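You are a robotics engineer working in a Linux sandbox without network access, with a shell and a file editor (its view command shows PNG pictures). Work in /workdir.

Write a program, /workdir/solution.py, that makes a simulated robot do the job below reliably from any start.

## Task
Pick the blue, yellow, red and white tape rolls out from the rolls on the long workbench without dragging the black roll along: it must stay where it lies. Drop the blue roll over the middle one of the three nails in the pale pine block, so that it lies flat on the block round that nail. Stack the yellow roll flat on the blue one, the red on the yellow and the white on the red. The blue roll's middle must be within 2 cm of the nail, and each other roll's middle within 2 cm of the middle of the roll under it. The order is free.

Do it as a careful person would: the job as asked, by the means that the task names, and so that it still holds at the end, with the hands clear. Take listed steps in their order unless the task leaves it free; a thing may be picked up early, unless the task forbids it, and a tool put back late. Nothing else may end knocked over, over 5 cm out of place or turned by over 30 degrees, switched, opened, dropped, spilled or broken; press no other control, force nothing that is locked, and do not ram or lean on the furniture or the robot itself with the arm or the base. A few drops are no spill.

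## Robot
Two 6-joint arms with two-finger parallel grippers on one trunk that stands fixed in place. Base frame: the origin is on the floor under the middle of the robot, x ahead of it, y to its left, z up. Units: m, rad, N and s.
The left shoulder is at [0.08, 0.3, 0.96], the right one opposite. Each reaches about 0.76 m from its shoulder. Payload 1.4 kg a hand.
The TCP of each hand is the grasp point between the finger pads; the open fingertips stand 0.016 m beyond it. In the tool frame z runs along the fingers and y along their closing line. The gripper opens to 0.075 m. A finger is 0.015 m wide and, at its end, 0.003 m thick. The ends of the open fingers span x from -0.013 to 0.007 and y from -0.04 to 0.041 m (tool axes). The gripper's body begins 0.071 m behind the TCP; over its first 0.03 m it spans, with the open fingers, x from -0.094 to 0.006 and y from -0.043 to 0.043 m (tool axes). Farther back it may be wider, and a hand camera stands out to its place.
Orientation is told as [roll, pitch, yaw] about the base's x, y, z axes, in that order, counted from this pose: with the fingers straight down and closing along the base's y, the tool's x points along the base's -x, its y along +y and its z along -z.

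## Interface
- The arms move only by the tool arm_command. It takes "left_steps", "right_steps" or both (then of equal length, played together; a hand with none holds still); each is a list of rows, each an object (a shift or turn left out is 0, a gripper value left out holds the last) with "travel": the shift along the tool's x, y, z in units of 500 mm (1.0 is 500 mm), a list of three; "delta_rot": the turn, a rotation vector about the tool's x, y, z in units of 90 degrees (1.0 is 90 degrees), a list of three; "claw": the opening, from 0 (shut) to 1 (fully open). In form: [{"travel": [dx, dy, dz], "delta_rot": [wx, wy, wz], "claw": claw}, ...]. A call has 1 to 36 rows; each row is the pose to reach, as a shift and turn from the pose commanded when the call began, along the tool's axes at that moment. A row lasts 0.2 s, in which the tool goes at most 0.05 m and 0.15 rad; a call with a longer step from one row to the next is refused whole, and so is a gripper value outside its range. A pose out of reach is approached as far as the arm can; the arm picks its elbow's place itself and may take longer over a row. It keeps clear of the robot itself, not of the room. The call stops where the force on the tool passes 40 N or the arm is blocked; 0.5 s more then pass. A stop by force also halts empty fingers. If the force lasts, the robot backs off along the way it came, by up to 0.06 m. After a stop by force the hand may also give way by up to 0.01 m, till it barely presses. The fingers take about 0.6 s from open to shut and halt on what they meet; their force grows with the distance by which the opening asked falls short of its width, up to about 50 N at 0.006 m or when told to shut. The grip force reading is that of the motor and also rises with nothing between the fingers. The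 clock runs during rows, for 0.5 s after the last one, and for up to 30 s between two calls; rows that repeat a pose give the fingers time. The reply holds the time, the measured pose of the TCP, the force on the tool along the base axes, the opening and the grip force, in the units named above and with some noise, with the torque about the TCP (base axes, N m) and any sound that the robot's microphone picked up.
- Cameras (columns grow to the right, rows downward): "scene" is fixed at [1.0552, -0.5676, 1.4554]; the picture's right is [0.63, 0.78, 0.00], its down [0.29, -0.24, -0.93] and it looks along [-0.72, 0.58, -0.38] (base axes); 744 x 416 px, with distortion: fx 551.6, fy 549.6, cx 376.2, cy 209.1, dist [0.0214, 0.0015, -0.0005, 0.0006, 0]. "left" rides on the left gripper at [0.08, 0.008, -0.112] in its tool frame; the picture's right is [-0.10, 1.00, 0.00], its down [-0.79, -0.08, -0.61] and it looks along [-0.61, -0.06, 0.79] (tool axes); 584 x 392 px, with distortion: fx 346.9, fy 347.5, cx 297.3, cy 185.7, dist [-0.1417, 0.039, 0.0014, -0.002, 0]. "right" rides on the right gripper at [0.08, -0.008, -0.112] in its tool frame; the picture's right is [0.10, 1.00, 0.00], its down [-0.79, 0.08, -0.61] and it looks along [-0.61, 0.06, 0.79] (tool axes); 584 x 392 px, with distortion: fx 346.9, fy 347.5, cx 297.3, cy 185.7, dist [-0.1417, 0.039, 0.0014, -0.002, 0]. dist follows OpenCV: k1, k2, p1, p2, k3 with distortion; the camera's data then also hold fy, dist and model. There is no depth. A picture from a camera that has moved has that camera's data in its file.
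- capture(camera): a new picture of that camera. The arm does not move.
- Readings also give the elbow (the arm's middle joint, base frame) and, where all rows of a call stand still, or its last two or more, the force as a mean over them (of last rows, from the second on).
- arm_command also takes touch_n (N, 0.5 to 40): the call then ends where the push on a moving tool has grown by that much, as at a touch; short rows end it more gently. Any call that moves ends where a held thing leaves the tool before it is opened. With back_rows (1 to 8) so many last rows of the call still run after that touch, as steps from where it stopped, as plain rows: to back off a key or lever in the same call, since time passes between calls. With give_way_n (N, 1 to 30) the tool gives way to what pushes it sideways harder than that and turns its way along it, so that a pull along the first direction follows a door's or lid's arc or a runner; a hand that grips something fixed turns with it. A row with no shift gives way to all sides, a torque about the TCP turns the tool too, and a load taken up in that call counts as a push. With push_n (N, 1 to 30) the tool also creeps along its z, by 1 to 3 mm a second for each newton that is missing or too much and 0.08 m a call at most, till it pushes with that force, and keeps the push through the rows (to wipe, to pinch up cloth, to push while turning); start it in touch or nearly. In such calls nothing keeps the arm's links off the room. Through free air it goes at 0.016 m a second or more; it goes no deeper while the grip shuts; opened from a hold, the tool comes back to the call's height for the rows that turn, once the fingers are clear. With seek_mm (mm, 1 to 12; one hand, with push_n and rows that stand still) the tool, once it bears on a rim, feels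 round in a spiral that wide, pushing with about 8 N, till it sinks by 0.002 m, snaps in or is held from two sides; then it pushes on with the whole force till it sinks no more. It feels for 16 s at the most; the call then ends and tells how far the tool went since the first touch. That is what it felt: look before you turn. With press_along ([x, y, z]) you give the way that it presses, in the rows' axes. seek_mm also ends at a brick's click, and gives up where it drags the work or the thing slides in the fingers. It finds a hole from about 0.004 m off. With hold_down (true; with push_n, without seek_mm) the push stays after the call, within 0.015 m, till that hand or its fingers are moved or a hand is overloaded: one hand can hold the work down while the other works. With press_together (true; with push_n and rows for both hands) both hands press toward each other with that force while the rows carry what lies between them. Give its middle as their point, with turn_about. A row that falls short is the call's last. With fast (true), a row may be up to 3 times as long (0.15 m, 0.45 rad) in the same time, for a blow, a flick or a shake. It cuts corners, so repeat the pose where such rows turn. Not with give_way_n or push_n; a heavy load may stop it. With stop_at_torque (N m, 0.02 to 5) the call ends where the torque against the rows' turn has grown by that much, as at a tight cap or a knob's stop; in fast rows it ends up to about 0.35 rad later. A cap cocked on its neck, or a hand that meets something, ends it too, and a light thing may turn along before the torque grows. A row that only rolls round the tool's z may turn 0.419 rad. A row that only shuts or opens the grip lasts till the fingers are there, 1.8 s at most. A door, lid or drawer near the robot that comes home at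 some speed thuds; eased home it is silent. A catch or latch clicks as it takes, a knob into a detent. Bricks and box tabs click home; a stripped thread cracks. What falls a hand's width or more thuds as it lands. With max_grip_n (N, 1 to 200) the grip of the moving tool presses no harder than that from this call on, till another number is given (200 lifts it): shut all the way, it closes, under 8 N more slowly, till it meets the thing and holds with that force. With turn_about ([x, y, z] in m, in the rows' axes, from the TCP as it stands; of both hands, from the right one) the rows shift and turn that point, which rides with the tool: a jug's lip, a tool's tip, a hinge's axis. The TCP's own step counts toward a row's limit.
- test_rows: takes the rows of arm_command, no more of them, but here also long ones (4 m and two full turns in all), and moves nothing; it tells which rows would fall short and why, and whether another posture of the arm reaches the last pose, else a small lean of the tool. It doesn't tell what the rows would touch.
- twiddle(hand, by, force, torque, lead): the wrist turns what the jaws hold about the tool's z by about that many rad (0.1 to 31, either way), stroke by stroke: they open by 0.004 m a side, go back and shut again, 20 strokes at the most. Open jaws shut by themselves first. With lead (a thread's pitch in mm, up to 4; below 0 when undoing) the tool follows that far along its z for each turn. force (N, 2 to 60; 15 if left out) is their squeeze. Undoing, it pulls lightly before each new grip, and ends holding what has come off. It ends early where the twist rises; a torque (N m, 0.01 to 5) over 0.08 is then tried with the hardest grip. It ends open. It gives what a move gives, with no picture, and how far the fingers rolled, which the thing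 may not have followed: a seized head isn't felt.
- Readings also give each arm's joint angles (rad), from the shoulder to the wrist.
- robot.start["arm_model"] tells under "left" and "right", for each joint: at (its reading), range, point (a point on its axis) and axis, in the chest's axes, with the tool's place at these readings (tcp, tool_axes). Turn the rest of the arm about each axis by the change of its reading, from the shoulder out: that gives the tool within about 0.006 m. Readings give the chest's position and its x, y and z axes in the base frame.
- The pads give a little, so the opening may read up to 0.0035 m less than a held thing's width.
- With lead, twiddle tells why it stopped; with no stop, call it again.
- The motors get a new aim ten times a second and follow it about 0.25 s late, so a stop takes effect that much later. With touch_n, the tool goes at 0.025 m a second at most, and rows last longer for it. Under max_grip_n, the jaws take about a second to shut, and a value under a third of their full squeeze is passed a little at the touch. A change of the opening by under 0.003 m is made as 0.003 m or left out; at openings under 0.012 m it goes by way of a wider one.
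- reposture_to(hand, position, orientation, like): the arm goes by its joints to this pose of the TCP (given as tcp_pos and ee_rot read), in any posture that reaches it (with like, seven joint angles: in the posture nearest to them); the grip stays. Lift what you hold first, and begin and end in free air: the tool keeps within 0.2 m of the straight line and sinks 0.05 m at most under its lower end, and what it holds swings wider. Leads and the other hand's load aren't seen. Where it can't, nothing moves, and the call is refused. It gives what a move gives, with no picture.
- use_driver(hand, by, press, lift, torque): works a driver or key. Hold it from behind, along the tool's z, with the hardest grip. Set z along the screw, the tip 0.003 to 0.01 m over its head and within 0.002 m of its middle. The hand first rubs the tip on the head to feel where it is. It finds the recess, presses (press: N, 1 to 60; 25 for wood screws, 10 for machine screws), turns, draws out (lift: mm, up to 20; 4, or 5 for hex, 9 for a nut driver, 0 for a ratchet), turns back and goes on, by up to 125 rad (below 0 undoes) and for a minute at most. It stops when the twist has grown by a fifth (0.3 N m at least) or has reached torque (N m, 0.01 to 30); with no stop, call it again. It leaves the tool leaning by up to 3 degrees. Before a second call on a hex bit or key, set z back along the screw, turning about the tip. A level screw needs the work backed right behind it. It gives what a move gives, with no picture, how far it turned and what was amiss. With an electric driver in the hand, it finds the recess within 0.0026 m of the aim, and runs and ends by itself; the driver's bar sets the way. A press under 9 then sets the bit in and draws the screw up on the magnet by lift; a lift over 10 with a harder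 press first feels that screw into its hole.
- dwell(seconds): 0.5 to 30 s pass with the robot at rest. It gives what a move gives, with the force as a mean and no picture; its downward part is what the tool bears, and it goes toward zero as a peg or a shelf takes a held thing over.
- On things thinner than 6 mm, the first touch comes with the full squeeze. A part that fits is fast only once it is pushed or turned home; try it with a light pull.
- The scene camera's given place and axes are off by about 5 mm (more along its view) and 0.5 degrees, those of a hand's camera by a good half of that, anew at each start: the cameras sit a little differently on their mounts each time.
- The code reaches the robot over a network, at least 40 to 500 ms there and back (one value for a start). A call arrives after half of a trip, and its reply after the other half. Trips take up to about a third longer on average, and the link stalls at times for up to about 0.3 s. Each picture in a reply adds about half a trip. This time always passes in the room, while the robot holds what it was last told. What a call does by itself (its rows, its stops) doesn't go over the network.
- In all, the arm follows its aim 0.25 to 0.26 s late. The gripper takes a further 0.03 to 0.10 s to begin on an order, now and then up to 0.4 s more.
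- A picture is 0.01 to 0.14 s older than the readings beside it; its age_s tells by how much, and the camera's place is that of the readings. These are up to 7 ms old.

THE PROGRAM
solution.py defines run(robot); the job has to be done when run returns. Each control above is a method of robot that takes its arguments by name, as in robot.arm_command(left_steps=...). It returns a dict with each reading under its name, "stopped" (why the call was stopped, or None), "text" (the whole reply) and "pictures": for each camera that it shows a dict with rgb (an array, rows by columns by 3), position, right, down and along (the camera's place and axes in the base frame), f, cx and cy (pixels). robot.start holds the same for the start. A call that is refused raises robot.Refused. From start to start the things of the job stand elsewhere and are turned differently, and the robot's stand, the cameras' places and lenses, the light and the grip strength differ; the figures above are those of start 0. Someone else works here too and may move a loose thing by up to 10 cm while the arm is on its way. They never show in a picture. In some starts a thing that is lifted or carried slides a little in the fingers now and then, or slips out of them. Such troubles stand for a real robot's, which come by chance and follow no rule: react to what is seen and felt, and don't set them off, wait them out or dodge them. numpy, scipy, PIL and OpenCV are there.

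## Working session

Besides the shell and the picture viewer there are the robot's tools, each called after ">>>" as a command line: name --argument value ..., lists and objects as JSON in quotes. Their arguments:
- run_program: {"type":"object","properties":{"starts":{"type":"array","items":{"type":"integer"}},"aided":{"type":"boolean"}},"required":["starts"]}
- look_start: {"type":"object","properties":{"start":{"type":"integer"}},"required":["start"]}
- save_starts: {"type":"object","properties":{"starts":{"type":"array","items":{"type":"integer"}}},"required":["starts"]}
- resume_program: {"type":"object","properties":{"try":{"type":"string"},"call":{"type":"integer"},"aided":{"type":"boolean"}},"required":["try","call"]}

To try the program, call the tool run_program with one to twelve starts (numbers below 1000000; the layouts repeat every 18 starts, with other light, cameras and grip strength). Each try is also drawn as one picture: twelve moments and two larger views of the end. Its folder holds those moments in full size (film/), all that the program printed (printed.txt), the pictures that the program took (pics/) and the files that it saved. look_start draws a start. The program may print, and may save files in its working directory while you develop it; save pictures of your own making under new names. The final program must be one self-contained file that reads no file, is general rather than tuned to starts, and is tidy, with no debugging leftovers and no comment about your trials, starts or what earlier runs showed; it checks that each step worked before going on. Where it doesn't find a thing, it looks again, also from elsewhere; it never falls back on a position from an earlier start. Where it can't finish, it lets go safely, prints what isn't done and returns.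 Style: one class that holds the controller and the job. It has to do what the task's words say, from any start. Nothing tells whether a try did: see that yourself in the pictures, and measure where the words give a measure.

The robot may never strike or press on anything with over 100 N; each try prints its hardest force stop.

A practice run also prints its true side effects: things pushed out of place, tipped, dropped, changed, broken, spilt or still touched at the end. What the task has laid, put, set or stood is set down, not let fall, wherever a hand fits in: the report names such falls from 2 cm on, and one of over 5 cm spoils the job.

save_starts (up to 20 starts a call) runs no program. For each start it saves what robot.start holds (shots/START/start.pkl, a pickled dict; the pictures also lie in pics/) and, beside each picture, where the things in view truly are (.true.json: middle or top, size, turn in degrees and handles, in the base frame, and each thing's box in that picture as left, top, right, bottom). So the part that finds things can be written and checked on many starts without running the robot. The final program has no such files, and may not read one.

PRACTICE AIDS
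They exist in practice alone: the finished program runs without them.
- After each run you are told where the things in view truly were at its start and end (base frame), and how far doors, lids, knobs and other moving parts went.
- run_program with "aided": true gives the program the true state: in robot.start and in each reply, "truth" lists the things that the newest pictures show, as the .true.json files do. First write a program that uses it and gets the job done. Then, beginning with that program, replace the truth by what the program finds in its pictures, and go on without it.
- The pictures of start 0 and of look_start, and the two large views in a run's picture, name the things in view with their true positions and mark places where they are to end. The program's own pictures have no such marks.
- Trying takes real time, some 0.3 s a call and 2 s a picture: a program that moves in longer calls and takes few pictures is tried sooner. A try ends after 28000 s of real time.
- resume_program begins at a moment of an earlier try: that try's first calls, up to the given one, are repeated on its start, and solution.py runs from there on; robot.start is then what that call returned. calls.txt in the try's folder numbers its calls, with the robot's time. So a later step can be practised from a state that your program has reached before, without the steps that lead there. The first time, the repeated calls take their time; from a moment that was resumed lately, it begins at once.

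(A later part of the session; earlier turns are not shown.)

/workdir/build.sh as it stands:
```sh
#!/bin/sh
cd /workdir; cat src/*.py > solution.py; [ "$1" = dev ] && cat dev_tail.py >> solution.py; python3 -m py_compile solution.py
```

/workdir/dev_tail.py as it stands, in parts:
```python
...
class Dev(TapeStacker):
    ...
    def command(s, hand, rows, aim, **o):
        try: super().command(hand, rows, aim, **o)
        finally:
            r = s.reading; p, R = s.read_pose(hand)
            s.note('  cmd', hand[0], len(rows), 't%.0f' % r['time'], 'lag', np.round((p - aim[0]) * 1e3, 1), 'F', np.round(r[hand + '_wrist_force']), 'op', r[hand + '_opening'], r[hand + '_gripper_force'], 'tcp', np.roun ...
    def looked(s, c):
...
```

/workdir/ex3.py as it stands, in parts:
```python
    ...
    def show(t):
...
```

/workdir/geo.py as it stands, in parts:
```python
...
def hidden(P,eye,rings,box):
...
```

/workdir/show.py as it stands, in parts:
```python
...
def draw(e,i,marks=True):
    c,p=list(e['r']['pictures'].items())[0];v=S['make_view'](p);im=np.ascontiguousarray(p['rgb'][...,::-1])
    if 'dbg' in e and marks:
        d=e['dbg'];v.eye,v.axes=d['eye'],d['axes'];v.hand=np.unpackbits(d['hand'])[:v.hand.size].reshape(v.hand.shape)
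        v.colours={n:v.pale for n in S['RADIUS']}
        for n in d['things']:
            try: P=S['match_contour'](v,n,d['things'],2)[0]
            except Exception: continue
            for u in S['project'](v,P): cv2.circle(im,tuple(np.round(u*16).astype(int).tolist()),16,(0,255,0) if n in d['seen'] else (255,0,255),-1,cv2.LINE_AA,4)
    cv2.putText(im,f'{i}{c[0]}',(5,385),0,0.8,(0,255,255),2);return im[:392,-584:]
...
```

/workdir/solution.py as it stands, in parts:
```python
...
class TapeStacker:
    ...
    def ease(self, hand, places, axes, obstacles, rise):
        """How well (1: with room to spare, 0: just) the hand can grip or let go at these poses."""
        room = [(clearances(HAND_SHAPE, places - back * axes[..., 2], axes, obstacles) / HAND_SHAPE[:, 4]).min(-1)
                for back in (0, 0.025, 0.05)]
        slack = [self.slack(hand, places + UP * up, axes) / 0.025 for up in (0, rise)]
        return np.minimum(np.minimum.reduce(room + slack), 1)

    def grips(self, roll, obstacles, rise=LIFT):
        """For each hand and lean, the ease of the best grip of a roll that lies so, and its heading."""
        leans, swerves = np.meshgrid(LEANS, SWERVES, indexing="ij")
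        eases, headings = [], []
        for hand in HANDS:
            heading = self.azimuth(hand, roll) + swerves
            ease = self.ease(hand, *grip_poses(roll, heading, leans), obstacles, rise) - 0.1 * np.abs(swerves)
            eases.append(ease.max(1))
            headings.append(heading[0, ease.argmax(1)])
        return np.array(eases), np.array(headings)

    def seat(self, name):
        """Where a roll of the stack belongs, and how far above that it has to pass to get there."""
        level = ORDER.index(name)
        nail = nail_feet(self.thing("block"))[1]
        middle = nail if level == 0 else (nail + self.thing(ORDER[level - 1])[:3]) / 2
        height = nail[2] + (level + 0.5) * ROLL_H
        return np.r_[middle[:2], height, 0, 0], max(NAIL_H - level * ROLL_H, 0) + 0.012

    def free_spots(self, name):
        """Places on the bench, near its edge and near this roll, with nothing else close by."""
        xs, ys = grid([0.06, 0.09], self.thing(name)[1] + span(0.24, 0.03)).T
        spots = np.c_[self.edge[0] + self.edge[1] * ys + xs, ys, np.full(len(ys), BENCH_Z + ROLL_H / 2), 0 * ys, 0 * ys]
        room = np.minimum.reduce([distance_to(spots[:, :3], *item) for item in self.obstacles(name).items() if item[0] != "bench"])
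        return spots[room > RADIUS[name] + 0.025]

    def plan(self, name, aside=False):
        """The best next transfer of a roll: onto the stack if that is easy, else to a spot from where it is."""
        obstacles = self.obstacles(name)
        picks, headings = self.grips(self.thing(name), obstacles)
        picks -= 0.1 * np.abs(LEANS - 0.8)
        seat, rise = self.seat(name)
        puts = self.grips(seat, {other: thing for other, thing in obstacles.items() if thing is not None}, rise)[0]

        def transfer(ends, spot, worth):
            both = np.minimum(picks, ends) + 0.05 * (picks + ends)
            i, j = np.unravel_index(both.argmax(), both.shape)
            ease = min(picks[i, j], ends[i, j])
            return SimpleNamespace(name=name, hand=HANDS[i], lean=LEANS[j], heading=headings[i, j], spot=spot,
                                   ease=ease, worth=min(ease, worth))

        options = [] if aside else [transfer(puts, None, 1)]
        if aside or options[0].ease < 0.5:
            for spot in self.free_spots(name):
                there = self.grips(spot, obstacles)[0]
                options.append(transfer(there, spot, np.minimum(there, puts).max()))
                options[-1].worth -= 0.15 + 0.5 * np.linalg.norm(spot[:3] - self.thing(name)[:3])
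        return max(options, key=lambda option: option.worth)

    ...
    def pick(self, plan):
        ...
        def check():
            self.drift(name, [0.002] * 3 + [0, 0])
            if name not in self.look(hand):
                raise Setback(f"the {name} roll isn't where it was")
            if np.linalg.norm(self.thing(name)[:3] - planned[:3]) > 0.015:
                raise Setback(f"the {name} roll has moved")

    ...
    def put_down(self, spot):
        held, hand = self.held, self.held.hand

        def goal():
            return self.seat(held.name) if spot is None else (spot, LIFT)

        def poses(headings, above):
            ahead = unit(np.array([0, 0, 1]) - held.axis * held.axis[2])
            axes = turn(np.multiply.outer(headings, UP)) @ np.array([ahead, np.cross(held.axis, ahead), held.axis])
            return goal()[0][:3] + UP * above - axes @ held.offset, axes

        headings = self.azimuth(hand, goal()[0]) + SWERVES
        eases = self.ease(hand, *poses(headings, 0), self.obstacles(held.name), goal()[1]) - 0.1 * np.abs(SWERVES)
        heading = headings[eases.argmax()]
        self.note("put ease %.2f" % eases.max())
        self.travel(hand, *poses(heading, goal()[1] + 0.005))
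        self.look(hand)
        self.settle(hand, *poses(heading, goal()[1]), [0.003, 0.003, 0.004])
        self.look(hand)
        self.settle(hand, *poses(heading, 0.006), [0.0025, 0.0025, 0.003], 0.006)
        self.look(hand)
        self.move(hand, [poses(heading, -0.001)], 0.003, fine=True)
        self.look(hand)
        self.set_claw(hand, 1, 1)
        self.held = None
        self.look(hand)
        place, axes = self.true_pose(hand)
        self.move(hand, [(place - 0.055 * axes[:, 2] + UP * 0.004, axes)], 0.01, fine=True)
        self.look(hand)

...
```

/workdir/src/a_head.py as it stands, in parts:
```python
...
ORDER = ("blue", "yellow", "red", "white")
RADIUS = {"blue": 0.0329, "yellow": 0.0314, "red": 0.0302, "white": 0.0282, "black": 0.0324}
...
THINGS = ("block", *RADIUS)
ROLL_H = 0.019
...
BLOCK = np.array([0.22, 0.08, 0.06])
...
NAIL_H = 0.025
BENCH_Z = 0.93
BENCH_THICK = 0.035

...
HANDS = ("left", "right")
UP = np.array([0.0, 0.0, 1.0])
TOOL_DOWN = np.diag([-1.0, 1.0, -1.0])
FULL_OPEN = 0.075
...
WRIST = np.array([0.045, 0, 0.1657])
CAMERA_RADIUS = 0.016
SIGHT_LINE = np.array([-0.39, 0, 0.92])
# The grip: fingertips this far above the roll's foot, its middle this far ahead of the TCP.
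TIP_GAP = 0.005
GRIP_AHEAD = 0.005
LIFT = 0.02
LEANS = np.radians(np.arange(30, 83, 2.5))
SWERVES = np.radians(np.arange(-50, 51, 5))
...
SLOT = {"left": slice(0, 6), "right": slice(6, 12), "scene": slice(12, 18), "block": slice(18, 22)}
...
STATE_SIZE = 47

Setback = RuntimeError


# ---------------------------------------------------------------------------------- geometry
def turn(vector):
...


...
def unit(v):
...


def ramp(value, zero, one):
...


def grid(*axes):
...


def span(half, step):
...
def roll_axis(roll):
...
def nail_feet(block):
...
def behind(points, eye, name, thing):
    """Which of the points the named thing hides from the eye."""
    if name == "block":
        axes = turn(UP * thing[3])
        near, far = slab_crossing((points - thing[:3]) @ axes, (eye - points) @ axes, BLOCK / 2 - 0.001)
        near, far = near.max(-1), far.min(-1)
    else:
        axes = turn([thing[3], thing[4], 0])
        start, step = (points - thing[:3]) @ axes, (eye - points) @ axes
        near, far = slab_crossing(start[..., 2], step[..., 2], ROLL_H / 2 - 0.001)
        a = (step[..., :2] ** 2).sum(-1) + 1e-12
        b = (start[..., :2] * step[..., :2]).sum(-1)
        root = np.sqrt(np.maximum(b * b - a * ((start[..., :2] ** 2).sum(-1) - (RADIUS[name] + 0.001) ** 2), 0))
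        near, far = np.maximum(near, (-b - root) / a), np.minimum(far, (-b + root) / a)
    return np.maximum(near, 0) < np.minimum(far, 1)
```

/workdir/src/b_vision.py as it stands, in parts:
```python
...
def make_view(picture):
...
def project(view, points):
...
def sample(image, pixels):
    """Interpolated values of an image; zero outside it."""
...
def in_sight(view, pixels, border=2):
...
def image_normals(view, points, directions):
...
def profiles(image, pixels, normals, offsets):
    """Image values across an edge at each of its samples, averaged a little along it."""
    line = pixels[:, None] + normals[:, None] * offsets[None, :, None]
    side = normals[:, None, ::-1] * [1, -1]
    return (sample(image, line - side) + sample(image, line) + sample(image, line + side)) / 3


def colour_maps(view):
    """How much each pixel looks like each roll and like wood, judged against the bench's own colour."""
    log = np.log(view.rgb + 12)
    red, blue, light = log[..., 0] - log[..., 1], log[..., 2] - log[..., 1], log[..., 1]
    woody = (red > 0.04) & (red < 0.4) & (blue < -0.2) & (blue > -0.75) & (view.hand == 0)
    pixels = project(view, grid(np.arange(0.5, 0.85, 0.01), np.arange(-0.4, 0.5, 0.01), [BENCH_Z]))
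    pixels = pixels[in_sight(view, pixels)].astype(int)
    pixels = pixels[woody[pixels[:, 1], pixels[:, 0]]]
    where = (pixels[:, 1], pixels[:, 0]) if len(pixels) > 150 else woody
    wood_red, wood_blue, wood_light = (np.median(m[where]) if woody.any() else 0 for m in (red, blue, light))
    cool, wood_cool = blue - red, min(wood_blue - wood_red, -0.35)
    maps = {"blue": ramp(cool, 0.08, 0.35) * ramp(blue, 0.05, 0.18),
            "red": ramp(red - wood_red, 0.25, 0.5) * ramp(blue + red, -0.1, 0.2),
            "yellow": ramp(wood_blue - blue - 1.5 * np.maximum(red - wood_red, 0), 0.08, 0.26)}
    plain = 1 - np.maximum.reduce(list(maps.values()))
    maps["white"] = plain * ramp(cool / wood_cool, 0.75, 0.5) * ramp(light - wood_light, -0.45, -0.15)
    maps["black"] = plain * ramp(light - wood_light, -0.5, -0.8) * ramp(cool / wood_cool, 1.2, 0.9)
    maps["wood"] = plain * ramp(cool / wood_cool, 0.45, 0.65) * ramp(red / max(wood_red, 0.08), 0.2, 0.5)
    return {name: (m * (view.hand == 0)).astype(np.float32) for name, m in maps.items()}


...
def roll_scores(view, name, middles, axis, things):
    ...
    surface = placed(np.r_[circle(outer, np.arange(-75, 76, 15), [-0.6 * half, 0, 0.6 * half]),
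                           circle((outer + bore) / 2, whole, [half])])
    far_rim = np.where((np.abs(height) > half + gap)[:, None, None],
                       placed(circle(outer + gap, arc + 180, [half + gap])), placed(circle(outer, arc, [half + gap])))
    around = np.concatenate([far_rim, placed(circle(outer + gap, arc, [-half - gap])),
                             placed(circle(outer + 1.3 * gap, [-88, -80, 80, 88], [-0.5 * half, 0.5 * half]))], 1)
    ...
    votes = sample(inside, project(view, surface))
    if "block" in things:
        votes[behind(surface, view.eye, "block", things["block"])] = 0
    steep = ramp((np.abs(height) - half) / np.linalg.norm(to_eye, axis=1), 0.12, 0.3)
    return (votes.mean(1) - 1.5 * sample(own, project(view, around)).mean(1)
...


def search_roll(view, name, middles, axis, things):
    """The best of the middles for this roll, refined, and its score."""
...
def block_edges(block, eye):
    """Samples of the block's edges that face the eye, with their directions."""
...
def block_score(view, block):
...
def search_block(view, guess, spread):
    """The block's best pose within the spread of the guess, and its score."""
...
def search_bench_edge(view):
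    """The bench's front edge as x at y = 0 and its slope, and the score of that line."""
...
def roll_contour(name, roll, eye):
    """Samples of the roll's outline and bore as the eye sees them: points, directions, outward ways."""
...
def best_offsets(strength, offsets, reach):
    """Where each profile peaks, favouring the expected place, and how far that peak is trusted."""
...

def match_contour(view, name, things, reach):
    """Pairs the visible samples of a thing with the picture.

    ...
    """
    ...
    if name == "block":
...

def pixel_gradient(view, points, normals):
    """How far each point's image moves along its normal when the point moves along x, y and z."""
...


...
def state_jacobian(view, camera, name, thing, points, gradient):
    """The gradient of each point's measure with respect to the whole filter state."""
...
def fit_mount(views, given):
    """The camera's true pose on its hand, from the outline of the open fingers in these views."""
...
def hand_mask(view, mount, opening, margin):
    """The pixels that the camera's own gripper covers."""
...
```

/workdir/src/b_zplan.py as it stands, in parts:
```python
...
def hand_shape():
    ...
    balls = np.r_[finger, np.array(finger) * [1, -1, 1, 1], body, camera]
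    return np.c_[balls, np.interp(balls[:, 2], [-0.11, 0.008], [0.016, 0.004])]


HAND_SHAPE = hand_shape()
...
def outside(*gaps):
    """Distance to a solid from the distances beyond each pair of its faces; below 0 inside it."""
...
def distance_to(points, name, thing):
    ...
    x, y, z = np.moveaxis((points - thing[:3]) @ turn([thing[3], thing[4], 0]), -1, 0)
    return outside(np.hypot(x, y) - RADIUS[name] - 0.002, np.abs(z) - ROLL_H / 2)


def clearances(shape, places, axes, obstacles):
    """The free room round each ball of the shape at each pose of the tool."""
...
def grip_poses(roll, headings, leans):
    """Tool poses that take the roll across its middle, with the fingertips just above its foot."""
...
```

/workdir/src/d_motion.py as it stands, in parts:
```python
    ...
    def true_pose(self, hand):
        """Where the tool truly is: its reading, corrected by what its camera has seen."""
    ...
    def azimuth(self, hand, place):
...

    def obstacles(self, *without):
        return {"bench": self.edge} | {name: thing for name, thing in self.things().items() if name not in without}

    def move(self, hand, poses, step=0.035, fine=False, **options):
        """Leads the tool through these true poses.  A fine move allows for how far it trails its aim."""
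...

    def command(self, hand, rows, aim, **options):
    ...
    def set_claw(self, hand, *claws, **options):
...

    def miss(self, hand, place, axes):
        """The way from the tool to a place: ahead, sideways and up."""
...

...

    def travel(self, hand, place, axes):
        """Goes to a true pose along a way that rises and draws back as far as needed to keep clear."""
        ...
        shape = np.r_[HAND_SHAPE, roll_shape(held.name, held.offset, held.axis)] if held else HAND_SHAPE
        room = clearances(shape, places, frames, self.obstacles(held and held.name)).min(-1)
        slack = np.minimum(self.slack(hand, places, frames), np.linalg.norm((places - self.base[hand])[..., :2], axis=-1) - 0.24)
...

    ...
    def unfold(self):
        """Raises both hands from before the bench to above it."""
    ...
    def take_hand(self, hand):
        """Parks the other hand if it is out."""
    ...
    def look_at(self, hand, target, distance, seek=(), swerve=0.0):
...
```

View /workdir/pics/m.png

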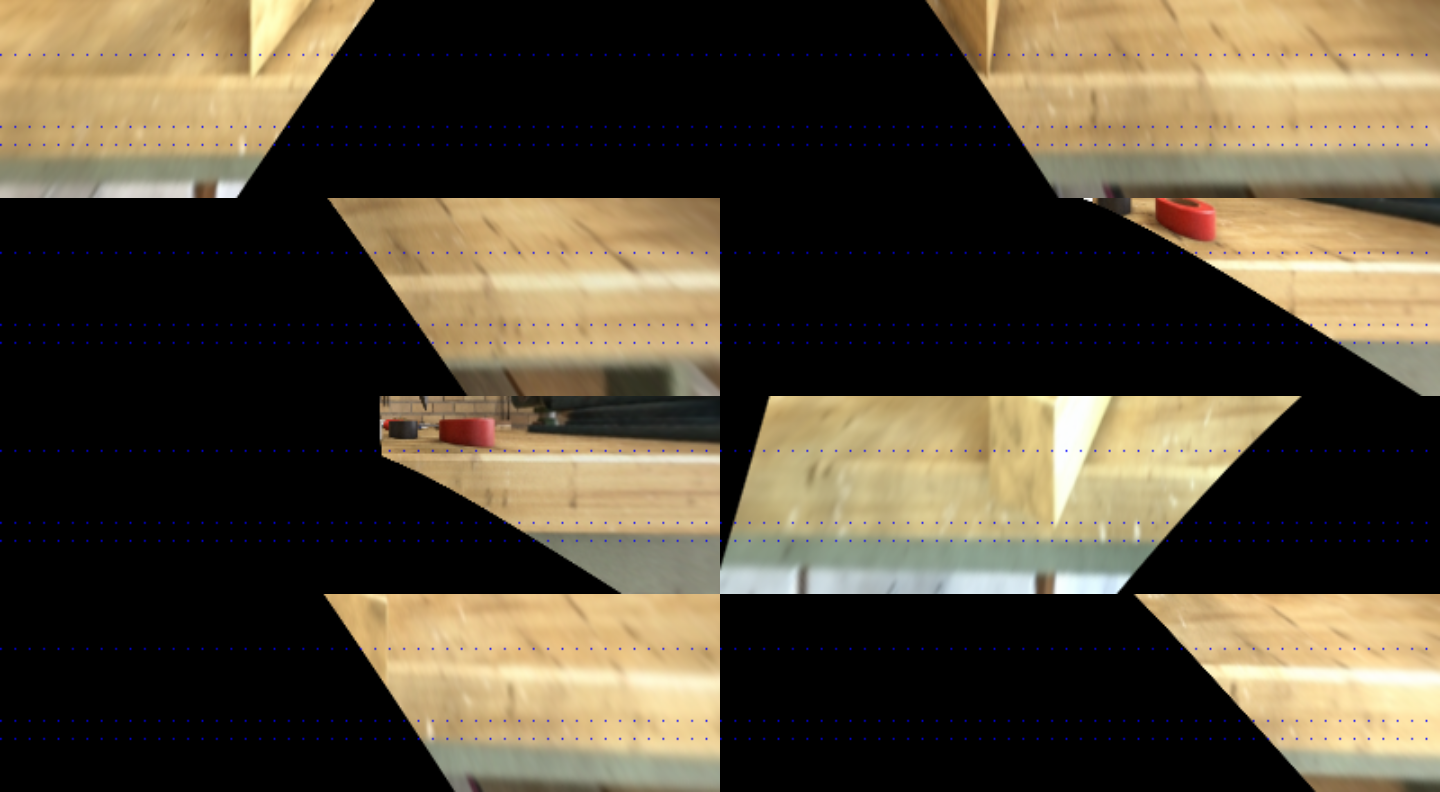

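```bash
cd /workdir; python3 - <<'E'
p='/workdir/src/a_head.py';s=open(p).read()
s=s.replace('BENCH_THICK = 0.035','BENCH_THICK = 0.04').replace('CAMERA_RADIUS = 0.016','CAMERA_RADIUS = 0.012').replace('TIP_GAP = 0.005','TIP_GAP = 0.006')
s=s.replace('''    """Which of the points the named thing hides from the eye."""
    if name == "block":
''','''    """Which of the points the named thing hides from the eye."""
    if name == "bench":
        share = (points[..., 0] - thing[0] - thing[1] * points[..., 1]) / np.maximum(points[..., 0] - eye[0], 1e-6)
        return (share > 0) & (share < 1) & (points[..., 2] + share * (eye[2] - points[..., 2]) < BENCH_Z - 0.001)
    if name == "block":
''')
open(p,'w').write(s)

p='/workdir/src/b_vision.py';s=open(p).read()
a=s.index('def match_contour(');b=s.index('def pixel_gradient(')
s=s[:a]+'''def hidden(points, eye, name, things):
    return np.logical_or.reduce([behind(points, eye, other, things[other]) for other in things if other != name])


def match_contour(view, name, things, reach, zoom):
    """Pairs the visible samples of a thing with the picture, whose pixels count as this much finer.

    Returns their points, image normals, the offsets at which the picture shows them, and weights.
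    """
    thing, offsets = things[name], span(reach, 0.25)
    if name == "block":
        points, directions = block_edges(thing, view.eye)
        pins = (nail_feet(thing)[:, None] + np.outer(np.linspace(0.12, 0.8, 12), UP) * NAIL_H).reshape(-1, 3)
        is_pin = np.arange(len(points) + len(pins)) >= len(points)
        points, directions = np.r_[points, pins], np.r_[directions, np.tile(UP, (len(pins), 1))]
        pixels, normals = image_normals(view, points, directions)
    else:
        points, directions, outward = roll_contour(name, thing, view.eye)
        pixels, normals = image_normals(view, points, directions)
        normals *= np.sign(((project(view, points + 1e-4 * outward) - pixels) * normals).sum(1))[:, None]
    margin = normals * (reach * zoom + 1)
    seen = in_sight(view, pixels + margin) & in_sight(view, pixels - margin) & ~hidden(points, view.eye, name, things)
    points, pixels, normals = points[seen], pixels[seen], normals[seen]

    def across(image, shift):
        return profiles(image, pixels, normals, offsets * zoom + shift)

    step = np.linalg.norm(across(view.lab, 0.75 * zoom) - across(view.lab, -0.75 * zoom), axis=-1)
    if name == "block":
        strength, is_pin = step / 8, is_pin[seen]
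        width = 1.2 + view.f[0] * 0.0015 / np.linalg.norm(points - view.eye, axis=1, keepdims=True)
        core = sum(across(view.pale, s * width) for s in (-0.3, 0, 0.3)) / 3
        a, b = (across(view.pale, s * (width + 0.5)) for s in (-1, 1))
        strength[is_pin] = np.maximum((a + b) / 2 - core - 0.3 * np.abs(a - b), 0)[is_pin] / 6
        found, weights = best_offsets(strength, offsets, reach)
        return points, normals, found, weights * np.where(is_pin, 1.5, 0.6)
    contrast = across(view.colours[name], -2.5 * zoom) - across(view.colours[name], 2.5 * zoom)
    return (points, normals, *best_offsets(step / 8 * np.clip(contrast + 0.15, 0.1, 0.8) / 0.8, offsets, reach))


'''+s[b:]
s=s.replace('line = pixels[:, None] + normals[:, None] * offsets[None, :, None]','line = pixels[:, None] + normals[:, None] * offsets[..., None]')
s=s.replace('''    if "block" in things:
        votes[behind(surface, view.eye, "block", things["block"])] = 0
''','''    for solid in {"bench", "block"} & set(things):
        votes[behind(surface, view.eye, solid, things[solid])] = 0
''')
a=s.index('def colour_maps(');b=s.index('    cool, wood_cool =')
s=s[:a]+'''def tints(view):
    """Each pixel's redness, blueness and lightness, on a log scale."""
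    log = np.log(view.rgb + 12)
    return np.stack([log[..., 0] - log[..., 1], log[..., 2] - log[..., 1], log[..., 1]], -1)


def bench_tint(view):
    """The tint of the bench's wood in this view, and how many samples that rests on."""
    pixels = project(view, grid(np.arange(0.5, 0.85, 0.01), np.arange(-0.4, 0.5, 0.01), [BENCH_Z]))
    values = sample(tints(view), pixels[in_sight(view, pixels)])
    values = values[(values[:, 0] > 0.04) & (values[:, 0] < 0.4) & (values[:, 1] < -0.2) & (values[:, 1] > -0.75)]
    return (np.median(values, 0) if len(values) else np.array([0.2, -0.45, 5.1])), len(values)


def colour_maps(view, wood):
    """How much each pixel looks like each roll and like wood, judged against the bench's own tint."""
    (red, blue, light), (wood_red, wood_blue, wood_light) = np.moveaxis(tints(view), -1, 0), wood
'''+s[b:]
open(p,'w').write(s)

p='/workdir/src/b_zplan.py';s=open(p).read()
s=s.replace('[0.016, 0.004])]','[0.013, 0.004])]')
s=s.replace('''    return outside(np.hypot(x, y) - RADIUS[name] - 0.002, np.abs(z) - ROLL_H / 2)''','''    return outside(np.hypot(x, y) - RADIUS[name] - 0.002, np.abs(z) - ROLL_H / 2) - (0 if name in ORDER else 0.003)''')
open(p,'w').write(s)
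E
cat > src/c_sight.py <<'E'

# ---------------------------------------------------------------------------------- the robot and its job

class TapeStacker:
    def __init__(self, robot):
        self.robot = robot
        self.reading = robot.start
        self.base, self.aim, self.given_mount, self.mount, self.mount_views = {}, {}, {}, {}, {}
        self.state, self.cov = np.zeros(STATE_SIZE), np.eye(STATE_SIZE)
        for hand in HANDS:
            joints = robot.start["arm_model"][hand]["point"]
            self.base[hand] = np.r_[joints[0][:2], joints[1][2]] + robot.start["chest position"]
            place, axes = self.aim[hand] = self.read_pose(hand)
            view = make_view(robot.start["pictures"][hand])
            self.given_mount[hand] = self.mount[hand] = (axes.T @ (view.eye - place), axes.T @ view.axes)
            self.mount_views[hand] = []
            self.loosen(hand, [0.04] * 3 + [0.007] * 3)
        self.loosen("scene", [0.009] * 3 + [0.008] * 3)
        self.known, self.doubted = set(), set()
        self.last_eye, self.wood = {}, {}
        self.edge, self.edge_lines = np.array([0.42, 0.0]), []
        self.held = self.active = self.view = self.black_at_first = None

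    def read_pose(self, hand):
        axes = Rotation.from_euler("xyz", self.reading[hand + "_ee_rot"]).as_matrix() @ TOOL_DOWN
        return np.array(self.reading[hand + "_tcp_pos"], float), axes

    # ------------------------------------------------------------------------------ the filter

    def thing(self, name):
        return self.state[SLOT[name]].copy()

    def things(self, *without):
        """The bench and all that is known to be on it."""
        return {"bench": self.edge} | {name: self.thing(name) for name in THINGS if name in self.known - set(without)}

    def loosen(self, name, sigmas):
        """Forgets what the filter has learnt about one camera or thing."""
        self.cov[SLOT[name], :] = self.cov[:, SLOT[name]] = 0
        self.cov[SLOT[name], SLOT[name]] = np.diag(np.square(sigmas))

    def drift(self, name, sigmas):
        self.cov[SLOT[name], SLOT[name]] += np.diag(np.square(sigmas))

    def put(self, name, pose, tilt=0.004):
        """Enters a thing afresh at about this pose."""
        if name == "block":
            self.state[SLOT[name]] = [pose[0], pose[1], BENCH_Z + BLOCK[2] / 2, pose[3]]
            self.loosen(name, [0.03, 0.03, 0.0005, 0.1])
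        else:
            self.state[SLOT[name]] = np.r_[pose, 0, 0][:5]
            self.loosen(name, [0.03] * 3 + [tilt] * 2)
        self.known.add(name)

    def aim_view(self, view, camera):
        error = self.thing(camera)
        view.axes, view.eye = view.read_axes @ turn(error[:3]), view.read_eye + error[3:]

    def middle_jacobian(self, view, camera, name):
        """How the place where a thing's middle seems to be depends on the state."""
        thing = self.thing(name)
        return state_jacobian(view, camera, name, thing, np.tile(thing[:3], (3, 1)), np.eye(3))

    def fit(self, view, camera, name, middle):
        """One filter update from the contour of a thing seen about here; returns how well it fits."""
        prior, information = self.state.copy(), np.linalg.inv(self.cov)
        ray = middle - view.eye
        distance = np.linalg.norm(ray)
        noise = (0.0015 + 0.004 * distance) ** 2 * np.eye(3) + 0.04 ** 2 * np.outer(ray, ray)
        jacobian = self.middle_jacobian(view, camera, name)
        self.state += self.cov @ jacobian.T @ np.linalg.solve(jacobian @ self.cov @ jacobian.T + noise, middle - prior[SLOT[name]][:3])
        zoom = np.clip(0.15 / distance, 1, 2.5)
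        for reach in (9, 7, 5, 4, 3, 2.5, 2, 2):
            self.aim_view(view, camera)
            things = self.things()
            points, normals, found, weights = match_contour(view, name, things, reach, zoom)
            weights = weights / (1 + (found / max(0.35 * reach, 0.8)) ** 2)
            jacobian = state_jacobian(view, camera, name, things[name], points, pixel_gradient(view, points, normals) / zoom)
            matrix = information + jacobian.T * weights @ jacobian / 4
            self.state += np.linalg.solve(matrix, information @ (prior - self.state) + jacobian.T @ (weights * found) / 4)
        self.cov = np.linalg.inv(matrix)
        self.aim_view(view, camera)
        return weights.sum() / max(len(weights), 20)

    # ------------------------------------------------------------------------------ seeing

    def take_view(self, camera):
        view = make_view(self.robot.capture(camera=camera)["pictures"][camera])
        if camera in HANDS:
            opening = self.reading[camera + "_opening"]
            if opening > FULL_OPEN - 0.001 and len(self.mount_views[camera]) < 3:
                mount, quality = fit_mount(self.mount_views[camera] + [view], self.given_mount[camera])
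                if quality > 0.55:
                    self.mount[camera] = mount
                    self.mount_views[camera].append(view)
            view.hand = hand_mask(view, self.mount[camera], opening, 2 if self.mount_views[camera] else 12)
            way = min(np.linalg.norm(view.eye - self.last_eye.get(camera, view.eye)) / 0.12, 1.0)
            self.drift(camera, [0.0015 + 0.006 * way] * 3 + [0.0005 + 0.002 * way] * 3)
            self.last_eye[camera] = view.eye
        self.aim_view(view, camera)
        tint, count = bench_tint(view)
        if camera not in self.wood or (count > 400 and view.eye[2] > BENCH_Z + 0.08):
            self.wood[camera] = tint
        view.colours = colour_maps(view, self.wood[camera])
        return view

    def visible_share(self, view, name):
        """The share of a known thing's outline that this view should show."""
        if name not in self.known:
            return 0.0
        things = self.things()
        points = (block_edges(things[name], view.eye) if name == "block" else roll_contour(name, things[name], view.eye))[0]
        return float((in_sight(view, project(view, points)) & ~hidden(points, view.eye, name, things)).mean())

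    def spot(self, view, camera, name, scope):
        """Searches the view for a thing: where it is "expected", "nearby", or "anywhere" on the bench."""
        things = self.things()
        rough = self.cov[SLOT[camera], SLOT[camera]][0, 0] > 0.02 ** 2
        if scope == "anywhere":
            guess, spread = np.array([0.64, 0.03, 0, 0]), np.array([0.22, 0.52, 0.024 * rough])
        else:
            jacobian = self.middle_jacobian(view, camera, name)
            guess, spread = things[name][:4], np.clip(3 * np.sqrt(np.diag(jacobian @ self.cov @ jacobian.T)), 0.006, 0.05)
            spread = np.maximum(spread, [0.04, 0.04, 0.006] if scope == "nearby" else 0)
        if name == "block":
            guess[2] = BENCH_Z + BLOCK[2] / 2
            return search_block(view, guess, np.r_[spread, np.pi / 2 if scope == "anywhere" else 0.05 + 0.1 * rough])
        if scope != "anywhere":
            middles = guess[:3] + grid(*[span(s, 0.003 + s / 12) for s in spread])
            return search_roll(view, name, middles, roll_axis(things[name]), things)
        heights = BENCH_Z + np.arange(0.004 - spread[2], 0.145, 0.006)
        middles = grid(guess[0] + span(spread[0], 0.006), guess[1] + span(spread[1], 0.006), heights)
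        return search_roll(view, name, middles, UP, things)

    def observe(self, view, camera, name, seek):
        """Finds one thing in the view and updates the filter; tells whether it was found."""
        share = self.visible_share(view, name)
        fair, good = (0.36, 0.55) if name == "block" else (0.55, 0.75)
        scopes = ["unmoved", "expected"] * (share > 0.25) + ["nearby"] * (share > 0.4 and name != "block") + ["anywhere"] * seek
        before = best = self.state, self.cov, self.known
        best_quality = 0
        for scope in scopes:
            afresh = scope in ("nearby", "anywhere")
            self.state, self.cov, self.known = (part.copy() for part in before)
            self.aim_view(view, camera)
            pose, score = (self.thing(name), 1) if scope == "unmoved" else self.spot(view, camera, name, scope)
            self.sighted.setdefault(name, []).append([scope[0], round(score, 2), round(share, 2), pose, None])
            if score < ((1 if name == "block" else 0.3) if afresh else 0.1 + 0.3 * share):
                continue
            if afresh:
                self.put(name, pose)
            quality = self.fit(view, camera, name, pose[:3]) - 0.05 * afresh
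            self.sighted[name][-1][-1] = quality
            sound = not afresh or self.visible_share(view, name) > (0.6 if name == "block" else 0.35)
            if name == "block":
                sound &= block_score(view, self.thing(name)) > (1 if afresh else 0.7 * share)
            if sound and quality > max(fair, best_quality + 0.04):
                best, best_quality = (self.state, self.cov, self.known), quality
            if best_quality > good or (best_quality > fair and scope == "nearby"):
                break
        self.state, self.cov, self.known = best
        self.aim_view(view, camera)
        return best_quality > 0

    def tool_in(self, view, hand):
        axes = view.axes @ self.mount[hand][1].T
        return view.eye - axes @ self.mount[hand][0], axes

    def follow_held(self, view):
        """Enters the held roll where the hand has it."""
        place, axes = self.tool_in(view, self.held.hand)
        axis = axes @ self.held.axis
        tilt = unit(np.cross(UP, axis)) * np.arccos(np.clip(axis[2], -1, 1))
        self.state[SLOT[self.held.name]] = np.r_[place + axes @ self.held.offset, tilt[:2]]
        self.loosen(self.held.name, [0.004] * 3 + [0.03] * 2)

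    def observe_held(self, view):
        """Updates where the roll sits between the fingers; tells whether it was seen there."""
        held = self.held
        self.follow_held(view)
        error, cov = self.thing(held.hand), self.cov.copy()
        self.loosen(held.hand, [1e-5] * 6)
        found = self.observe(view, held.hand, held.name, False)
        if found:
            place, axes = self.tool_in(view, held.hand)
            roll = self.thing(held.name)
            held.offset, held.axis = (roll[:3] - place) @ axes, roll_axis(roll) @ axes
        self.state[SLOT[held.hand]], self.cov = error, cov
        return found

    def look(self, camera, seek=()):
        """Takes a picture and updates all that it shows; things in seek are searched for anywhere."""
        view = self.view = self.take_view(camera)
        for name in self.known:
            self.drift(name, [0.0003, 0.0003, 0, 0.002] if name == "block" else [0.0003] * 3 + [0, 0])
        self.sighted = {}
        in_hand = {self.held.name} if self.held and self.held.hand == camera else set()
        seen = in_hand if in_hand and self.observe_held(view) else set()
        seen = seen | {name for name in THINGS if name not in in_hand and self.observe(view, camera, name, name in seek)}
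        if in_hand:
            self.follow_held(view)
        self.doubted = (self.doubted | {name for name in THINGS if self.visible_share(view, name) > 0.6}) - seen
        self.seen = seen
        self.looked(camera)
        return seen

    def scene_hints(self, names):
        """Rough places of things from the fixed camera, which is too far off to rely on for the rolls."""
        self.view = view = self.take_view("scene")
        self.sighted = {}
        if "block" in names and self.observe(view, "scene", "block", True):
            self.drift("block", [0.003, 0.003, 0, 0.01])
        found = [self.spot(view, "scene", name, "anywhere") for name in RADIUS if name in names]
        return [middle for middle, score in sorted(found, key=lambda f: -f[1]) if score > 0.33]

    def measure_edge(self):
        line, score = search_bench_edge(self.view)
        self.note("edge", line, round(score, 2))
        if score > 0.6:
            self.edge_lines.append(line)
            self.edge = np.median(self.edge_lines, 0)

    def note(self, *words):
        pass

    def looked(self, camera):
        pass
E
python3 - <<'E'
p='/workdir/src/d_motion.py';s=open(p).read()
a=s.index('    def obstacles(');b=s.index('    def move(')
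s=s[:a]+s[b:]
s=s.replace('self.obstacles(','self.things(')
a=s.index('    def miss(');b=s.index('    def travel(')
s=s[:a]+'''    def nudge(self, hand, shift):
        place, axes = self.aim[hand]
        self.command(hand, [{"travel": (shift @ axes / 0.5).tolist()}], (place + shift, axes))

    def miss(self, hand, place, axes):
        """The way from the tool to a place: ahead, sideways and up."""
        return (place - self.true_pose(hand)[0]) @ turn(UP * np.arctan2(axes[1, 2], axes[0, 2]))

    def settle(self, hand, place, axes, within):
        """Makes up for the joints' friction till the tool is at the place; tells whether it had to move."""
        for count in range(5):
            miss = self.miss(hand, place, axes)
            if (np.abs(miss) < within).all():
                break
            shift = np.clip(miss * [0.7, 1, 0.8], -0.01, 0.01) * (np.abs(miss) > np.multiply(within, [1, 0.4, 0.6]))
            self.nudge(hand, turn(UP * np.arctan2(axes[1, 2], axes[0, 2])) @ shift)
        return count > 0

'''+s[b:]
open(p,'w').write(s)
E
cat > src/e_job.py <<'E'

    def viewpoints(self, missing):
        """Ever more places to look from for the missing things: hand, target and distance."""
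        for distance in (0.3, 0.38):
            for name in [name for name in THINGS if name in missing & self.known]:
                target = np.r_[self.thing(name)[:2], min(self.thing(name)[2], BENCH_Z + 0.08)]
                for hand in sorted(HANDS, key=lambda h: np.linalg.norm(target - self.base[h]) - 0.1 * (h == self.active)):
                    if name in missing:
                        yield hand, target, distance
            self.take_hand(None)
            targets = self.scene_hints(missing) + [self.thing(name)[:3] for name in missing & self.known & {"block"}]
            for target in targets + [np.array([self.edge[0] + 0.1, y, BENCH_Z]) for y in (0.1, -0.1, 0.3, -0.3)]:
                for hand in HANDS:
                    if np.linalg.norm(target - self.base[hand]) < 0.8:
                        yield hand, target, distance

    def find(self, names):
        """Looks till all these things have been seen afresh."""
        missing = set(names)
        for hand, target, distance in self.viewpoints(missing):
            missing -= self.look_at(hand, target, distance, missing)
            if not missing:
                return
        raise Impasse("can't find: " + ", ".join(sorted(missing)))

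    def survey(self):
        """Finds the bench's edge and all things, and learns each hand's pose error on the way."""
        hints = self.scene_hints(("block",) + ORDER[:3])
        places = hints[:1] + [self.thing("block")[:3]] * ("block" in self.known)
        middle = np.mean(places, 0) if places else np.array([0.58, 0, 0])
        seen = set()
        for hand in HANDS:
            seen |= self.look_at(hand, np.array([min(middle[0], 0.6) - 0.03, middle[1], BENCH_Z + 0.02]), 0.38, set(THINGS) - seen)
            self.measure_edge()
            if seen - {"block"}:
                heap = np.mean([self.thing(name)[:3] for name in seen - {"block"}], 0)
                seen |= self.look_at(hand, heap, 0.28, set(THINGS) - seen)
                self.measure_edge()
        self.doubted = set(THINGS) - seen

    # ------------------------------------------------------------------------------ planning

    def ease(self, hand, places, axes, obstacles, rise):
        """How well (1: with room to spare, 0: just) the hand can grip or let go at these poses."""
        room = [(clearances(HAND_SHAPE, places - back * axes[..., 2], axes, obstacles) / HAND_SHAPE[:, 4]).min(-1)
                for back in (0, 0.025, 0.055, STAND_OFF)]
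        slack = [self.slack(hand, places + UP * up, axes) / 0.022 for up in (0, rise)]
        sight = 0.6 + 0.4 * ramp((places + axes @ self.mount[hand][0])[..., 2] - BENCH_Z, -0.005, 0.01)
        return np.minimum.reduce(room + slack + [sight])

    def grips(self, roll, obstacles, rise=LIFT):
        """For each hand and lean, the ease of the best grip of a roll that lies so, and its heading."""
        leans, swerves = np.meshgrid(LEANS, SWERVES, indexing="ij")
        eases, headings = [], []
        for hand in HANDS:
            heading = self.azimuth(hand, roll) + swerves
            ease = self.ease(hand, *grip_poses(roll, heading, leans), obstacles, rise) - 0.1 * np.abs(swerves)
            eases.append(ease.max(1))
            headings.append(heading[0, ease.argmax(1)])
        return np.array(eases), np.array(headings)

    def seat(self, name):
        """Where a roll of the stack belongs, and how far above that it has to pass to get there."""
        level = ORDER.index(name)
        nail = nail_feet(self.thing("block"))[1]
        under = self.thing(ORDER[level - 1]) if level and self.in_place(ORDER[level - 1]) else None
        middle = nail + UP * (level + 0.5) * ROLL_H if under is None else under[:3] + UP * ROLL_H
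        return np.r_[middle, 0, 0], max(NAIL_H - level * ROLL_H, 0) + 0.012

    def in_place(self, name):
        """Whether this roll, and each one under it, lies flat where it belongs."""
        level, roll = ORDER.index(name), self.thing(name)
        if name not in self.known or (self.held and self.held.name == name) or (level and not self.in_place(ORDER[level - 1])):
            return False
        off = roll - self.seat(name)[0]
        return np.linalg.norm(off[:2]) < 0.013 and abs(off[2]) < 0.006 and np.linalg.norm(off[3:]) < 0.12

    def free_spots(self, name):
        """Places on the bench, near its edge and near this roll, with nothing else close by."""
        xs, ys = grid([0.06, 0.09], self.thing(name)[1] + span(0.24, 0.03)).T
        spots = np.c_[self.edge[0] + self.edge[1] * ys + xs, ys, np.full(len(ys), BENCH_Z + ROLL_H / 2), 0 * ys, 0 * ys]
        room = np.minimum.reduce([distance_to(spots[:, :3], *item) for item in self.things(name).items() if item[0] != "bench"])
        return spots[room > RADIUS[name] + 0.02]

    def plan(self, name, aside=False):
        """The best next transfer of a roll: onto the stack if that is easy, else to a spot from where it is."""
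        obstacles = self.things(name)
        picks, headings = self.grips(self.thing(name), obstacles)
        picks -= 0.1 * np.abs(LEANS - 0.75)
        seat, rise = self.seat(name)
        puts = self.grips(seat, obstacles, rise)[0]

        def transfer(ends, spot, worth):
            both = np.minimum(picks, ends) + 0.05 * (picks + ends)
            i, j = np.unravel_index(both.argmax(), both.shape)
            ease = min(picks[i, j], ends[i, j])
            return SimpleNamespace(name=name, hand=HANDS[i], lean=LEANS[j], heading=headings[i, j], spot=spot,
                                   ease=ease, worth=min(ease, worth))

        options = [] if aside else [transfer(puts, None, 1)]
        if aside or options[0].ease < min(0.7, picks.max() - 0.15):
            for spot in self.free_spots(name):
                there = self.grips(spot, obstacles)[0]
                options.append(transfer(there, spot, np.minimum(there, puts).max()))
                options[-1].worth -= 0.1 + 0.3 * np.linalg.norm(spot[:3] - self.thing(name)[:3])
        if not options:
            raise Impasse(f"there is no free spot for the {name} roll")
        return max(options, key=lambda option: option.worth)

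    def covering(self, name):
        """The rolls that lie on this one, the highest first."""
        roll = self.thing(name)
        above = [other for other in RADIUS if other in self.known and self.thing(other)[2] > roll[2] + ROLL_H / 2
                 and np.linalg.norm(self.thing(other)[:2] - roll[:2]) < RADIUS[name] + RADIUS[other] - 0.003]
        return sorted(above, key=lambda other: -self.thing(other)[2])

    def next_plan(self, name):
        """The transfer that brings this roll nearer to its seat; that may be one of a roll in its way."""
        if self.covering(name):
            return self.plan(self.covering(name)[0], aside=True)
        plan = self.plan(name)
        if plan.ease < 0.45:
            best = self.grips(self.thing(name), self.things(name))[0].max()
            for other in ORDER[ORDER.index(name) + 1:]:
                if self.grips(self.thing(name), self.things(name, other))[0].max() > best + 0.2:
                    plan = max(plan, self.plan(other, aside=True), key=lambda option: option.ease)
        if plan.ease < 0.05:
            raise Impasse(f"no hand has the room and the reach to move the {name} roll")
        return plan

    # ------------------------------------------------------------------------------ handling

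    def pick(self, plan):
        name, hand = plan.name, plan.hand
        planned = self.things()
        self.take_hand(hand)

        def grip_pose(back):
            place, axes = grip_poses(self.thing(name), plan.heading, plan.lean)
            return place - back * axes[:, 2], axes

        def check():
            self.drift(name, [0.002] * 3 + [0, 0])
            if name not in self.look(hand) and self.visible_share(self.view, name) > 0.35:
                self.doubted.add(name)
                raise Setback(f"the {name} roll isn't where it was")
            for other in THINGS:
                if np.linalg.norm(self.thing(other)[:3] - planned[other][:3]) > 0.012:
                    raise Setback(f"the {other} one has moved")

        self.travel(hand, *grip_pose(STAND_OFF))
        check()
        self.move(hand, [grip_pose(0.058)], 0.012, fine=True)
        check()
        self.move(hand, [grip_pose(0.03)], 0.008, fine=True)
        self.settle(hand, *grip_pose(0.03), [0.006, 0.0012, 0.004])
        check()
        self.move(hand, [grip_pose(-0.001)], 0.006, fine=True)
        self.settle(hand, *grip_pose(0), GRIP_TOLERANCE)
        for _ in range(3):
            check()
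            self.note("miss", np.round(self.miss(hand, *grip_pose(0)) * 1000, 1))
            if not self.settle(hand, *grip_pose(0), 1.3 * GRIP_TOLERANCE):
                break
        self.set_claw(hand, 0, 0, max_grip_n=6)
        self.set_claw(hand, 0, max_grip_n=200)
        if not 0.8 < self.reading[hand + "_opening"] / (2 * RADIUS[name]) < 1.12:
            raise Setback(f"the fingers missed the {name} roll")
        place, axes = self.true_pose(hand)
        roll = self.thing(name)
        self.held = SimpleNamespace(name=name, hand=hand, spot=plan.spot, offset=(roll[:3] - place) @ axes * [1, 0, 1], axis=roll_axis(roll) @ axes)
        self.move(hand, [(place + UP * (LIFT + 0.003), axes)], 0.006, fine=True)
        self.look_in_hand()

    def look_in_hand(self):
        seen = self.look(self.held.hand)
        if self.held.name not in seen and self.visible_share(self.view, self.held.name) > 0.35:
            raise Setback(f"the {self.held.name} roll doesn't sit in the fingers as it did")
        return seen

    def put_down(self):
        held, hand = self.held, self.held.hand
        level = ORDER.index(held.name)

        def goal():
            return self.seat(held.name) if held.spot is None else (held.spot, LIFT)

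        def poses(headings, above):
            ahead = unit(np.array([0, 0, 1]) - held.axis * held.axis[2])
            axes = turn(np.multiply.outer(headings, UP)) @ np.array([ahead, np.cross(held.axis, ahead), held.axis])
            return goal()[0][:3] + UP * above - axes @ held.offset, axes

        def check():
            support = (("block",) + ORDER)[level]
            if support not in self.look_in_hand() and held.spot is None and self.visible_share(self.view, support) > 0.3:
                self.doubted.add(support)
                raise Setback(f"the {support} one isn't where it was")

        headings = self.azimuth(hand, goal()[0]) + SWERVES
        eases = self.ease(hand, *poses(headings, 0), self.things(held.name), goal()[1]) - 0.1 * np.abs(SWERVES)
        heading = headings[eases.argmax()]
        self.note("put ease %.2f" % eases.max())
        self.travel(hand, *poses(heading, goal()[1] + 0.004))
        for _ in range(3):
            check()
            if not self.settle(hand, *poses(heading, goal()[1]), [0.004, 0.004, 0.009]):
                break
        self.move(hand, [poses(heading, 0.007)], 0.006, fine=True)
        check()
        self.settle(hand, *poses(heading, 0.007), [0.003, 0.003, 0.009])
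        for _ in range(4):
            gap = -self.miss(hand, *poses(heading, 0))[2]
            self.note("gap %.1f" % (gap * 1000))
            if gap < 0.0015:
                break
            self.nudge(hand, -UP * np.clip(gap, 0.002, 0.005))
        self.let_go(hand)

    def let_go(self, hand):
        """Opens the fingers and draws them back the way they point."""
        place, axes = self.true_pose(hand)
        if self.held:
            self.put(self.held.name, place + axes @ self.held.offset)
        self.held = None
        self.set_claw(hand, 1, 1)
        self.move(hand, [(place + UP * 0.003, axes), (place - 0.06 * axes[:, 2] + UP * 0.006, axes)], 0.01, fine=True)
        self.look(hand)

    def recover(self):
        """Brings the working hand into the clear after a setback."""
        hand = self.active
        if hand is None:
            return
        if self.held and self.reading[hand + "_opening"] < 1.5 * RADIUS[self.held.name]:
            self.doubted.add(self.held.name)
            self.held = None
        place, axes = self.true_pose(hand)
        if self.held:
            self.move(hand, [(place + UP * 0.01 - 0.01 * axes[:, 2], axes)], 0.01, fine=True)
            self.held.spot = min(self.free_spots(self.held.name), key=lambda spot: np.linalg.norm(spot[:3] - place))
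        else:
            self.let_go(hand)

    # ------------------------------------------------------------------------------ the job

    def step(self):
        """Does the next thing that is needed; tells whether the job was found done."""
        if self.held:
            self.put_down()
        elif self.doubted:
            self.find(self.doubted)
        elif not self.in_place(ORDER[-1]):
            plan = self.next_plan(next(name for name in ORDER if not self.in_place(name)))
            self.note("plan", plan.name, plan.hand, np.round(np.degrees([plan.lean, plan.heading])), plan.spot, round(plan.ease, 2), round(plan.worth, 2))
            self.pick(plan)
        else:
            self.find(THINGS)
            self.take_hand(None)
            return self.in_place(ORDER[-1])
        return False

    def work(self):
        self.unfold()
        self.survey()
        trouble = False
        for _ in range(40):
            try:
                if trouble:
                    trouble = False
                    self.recover()
                if self.step():
                    print("done")
                    return
            except Setback as setback:
                print(setback)
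                self.note("SETBACK", setback)
                trouble = True


def run(robot):
    TapeStacker(robot).work()
E
python3 - <<'E'
p='/workdir/src/a_head.py';s=open(p).read()
s=s.replace('LIFT = 0.02\n','GRIP_TOLERANCE = np.array([0.004, 0.002, 0.0025])\nSTAND_OFF = 0.09\nLIFT = 0.02\n').replace('Setback = RuntimeError\n','Setback = RuntimeError\nImpasse = LookupError\n')
open(p,'w').write(s)
p='/workdir/show.py';s=open(p).read()
s=s.replace("d['things'],2)[0]","d['things'],2,1)[0]").replace("        for n in d['things']:\n","        for n in set(d['things'])-{'bench'}:\n")
open(p,'w').write(s)
E
./build.sh dev
```

```text
(no output)
```

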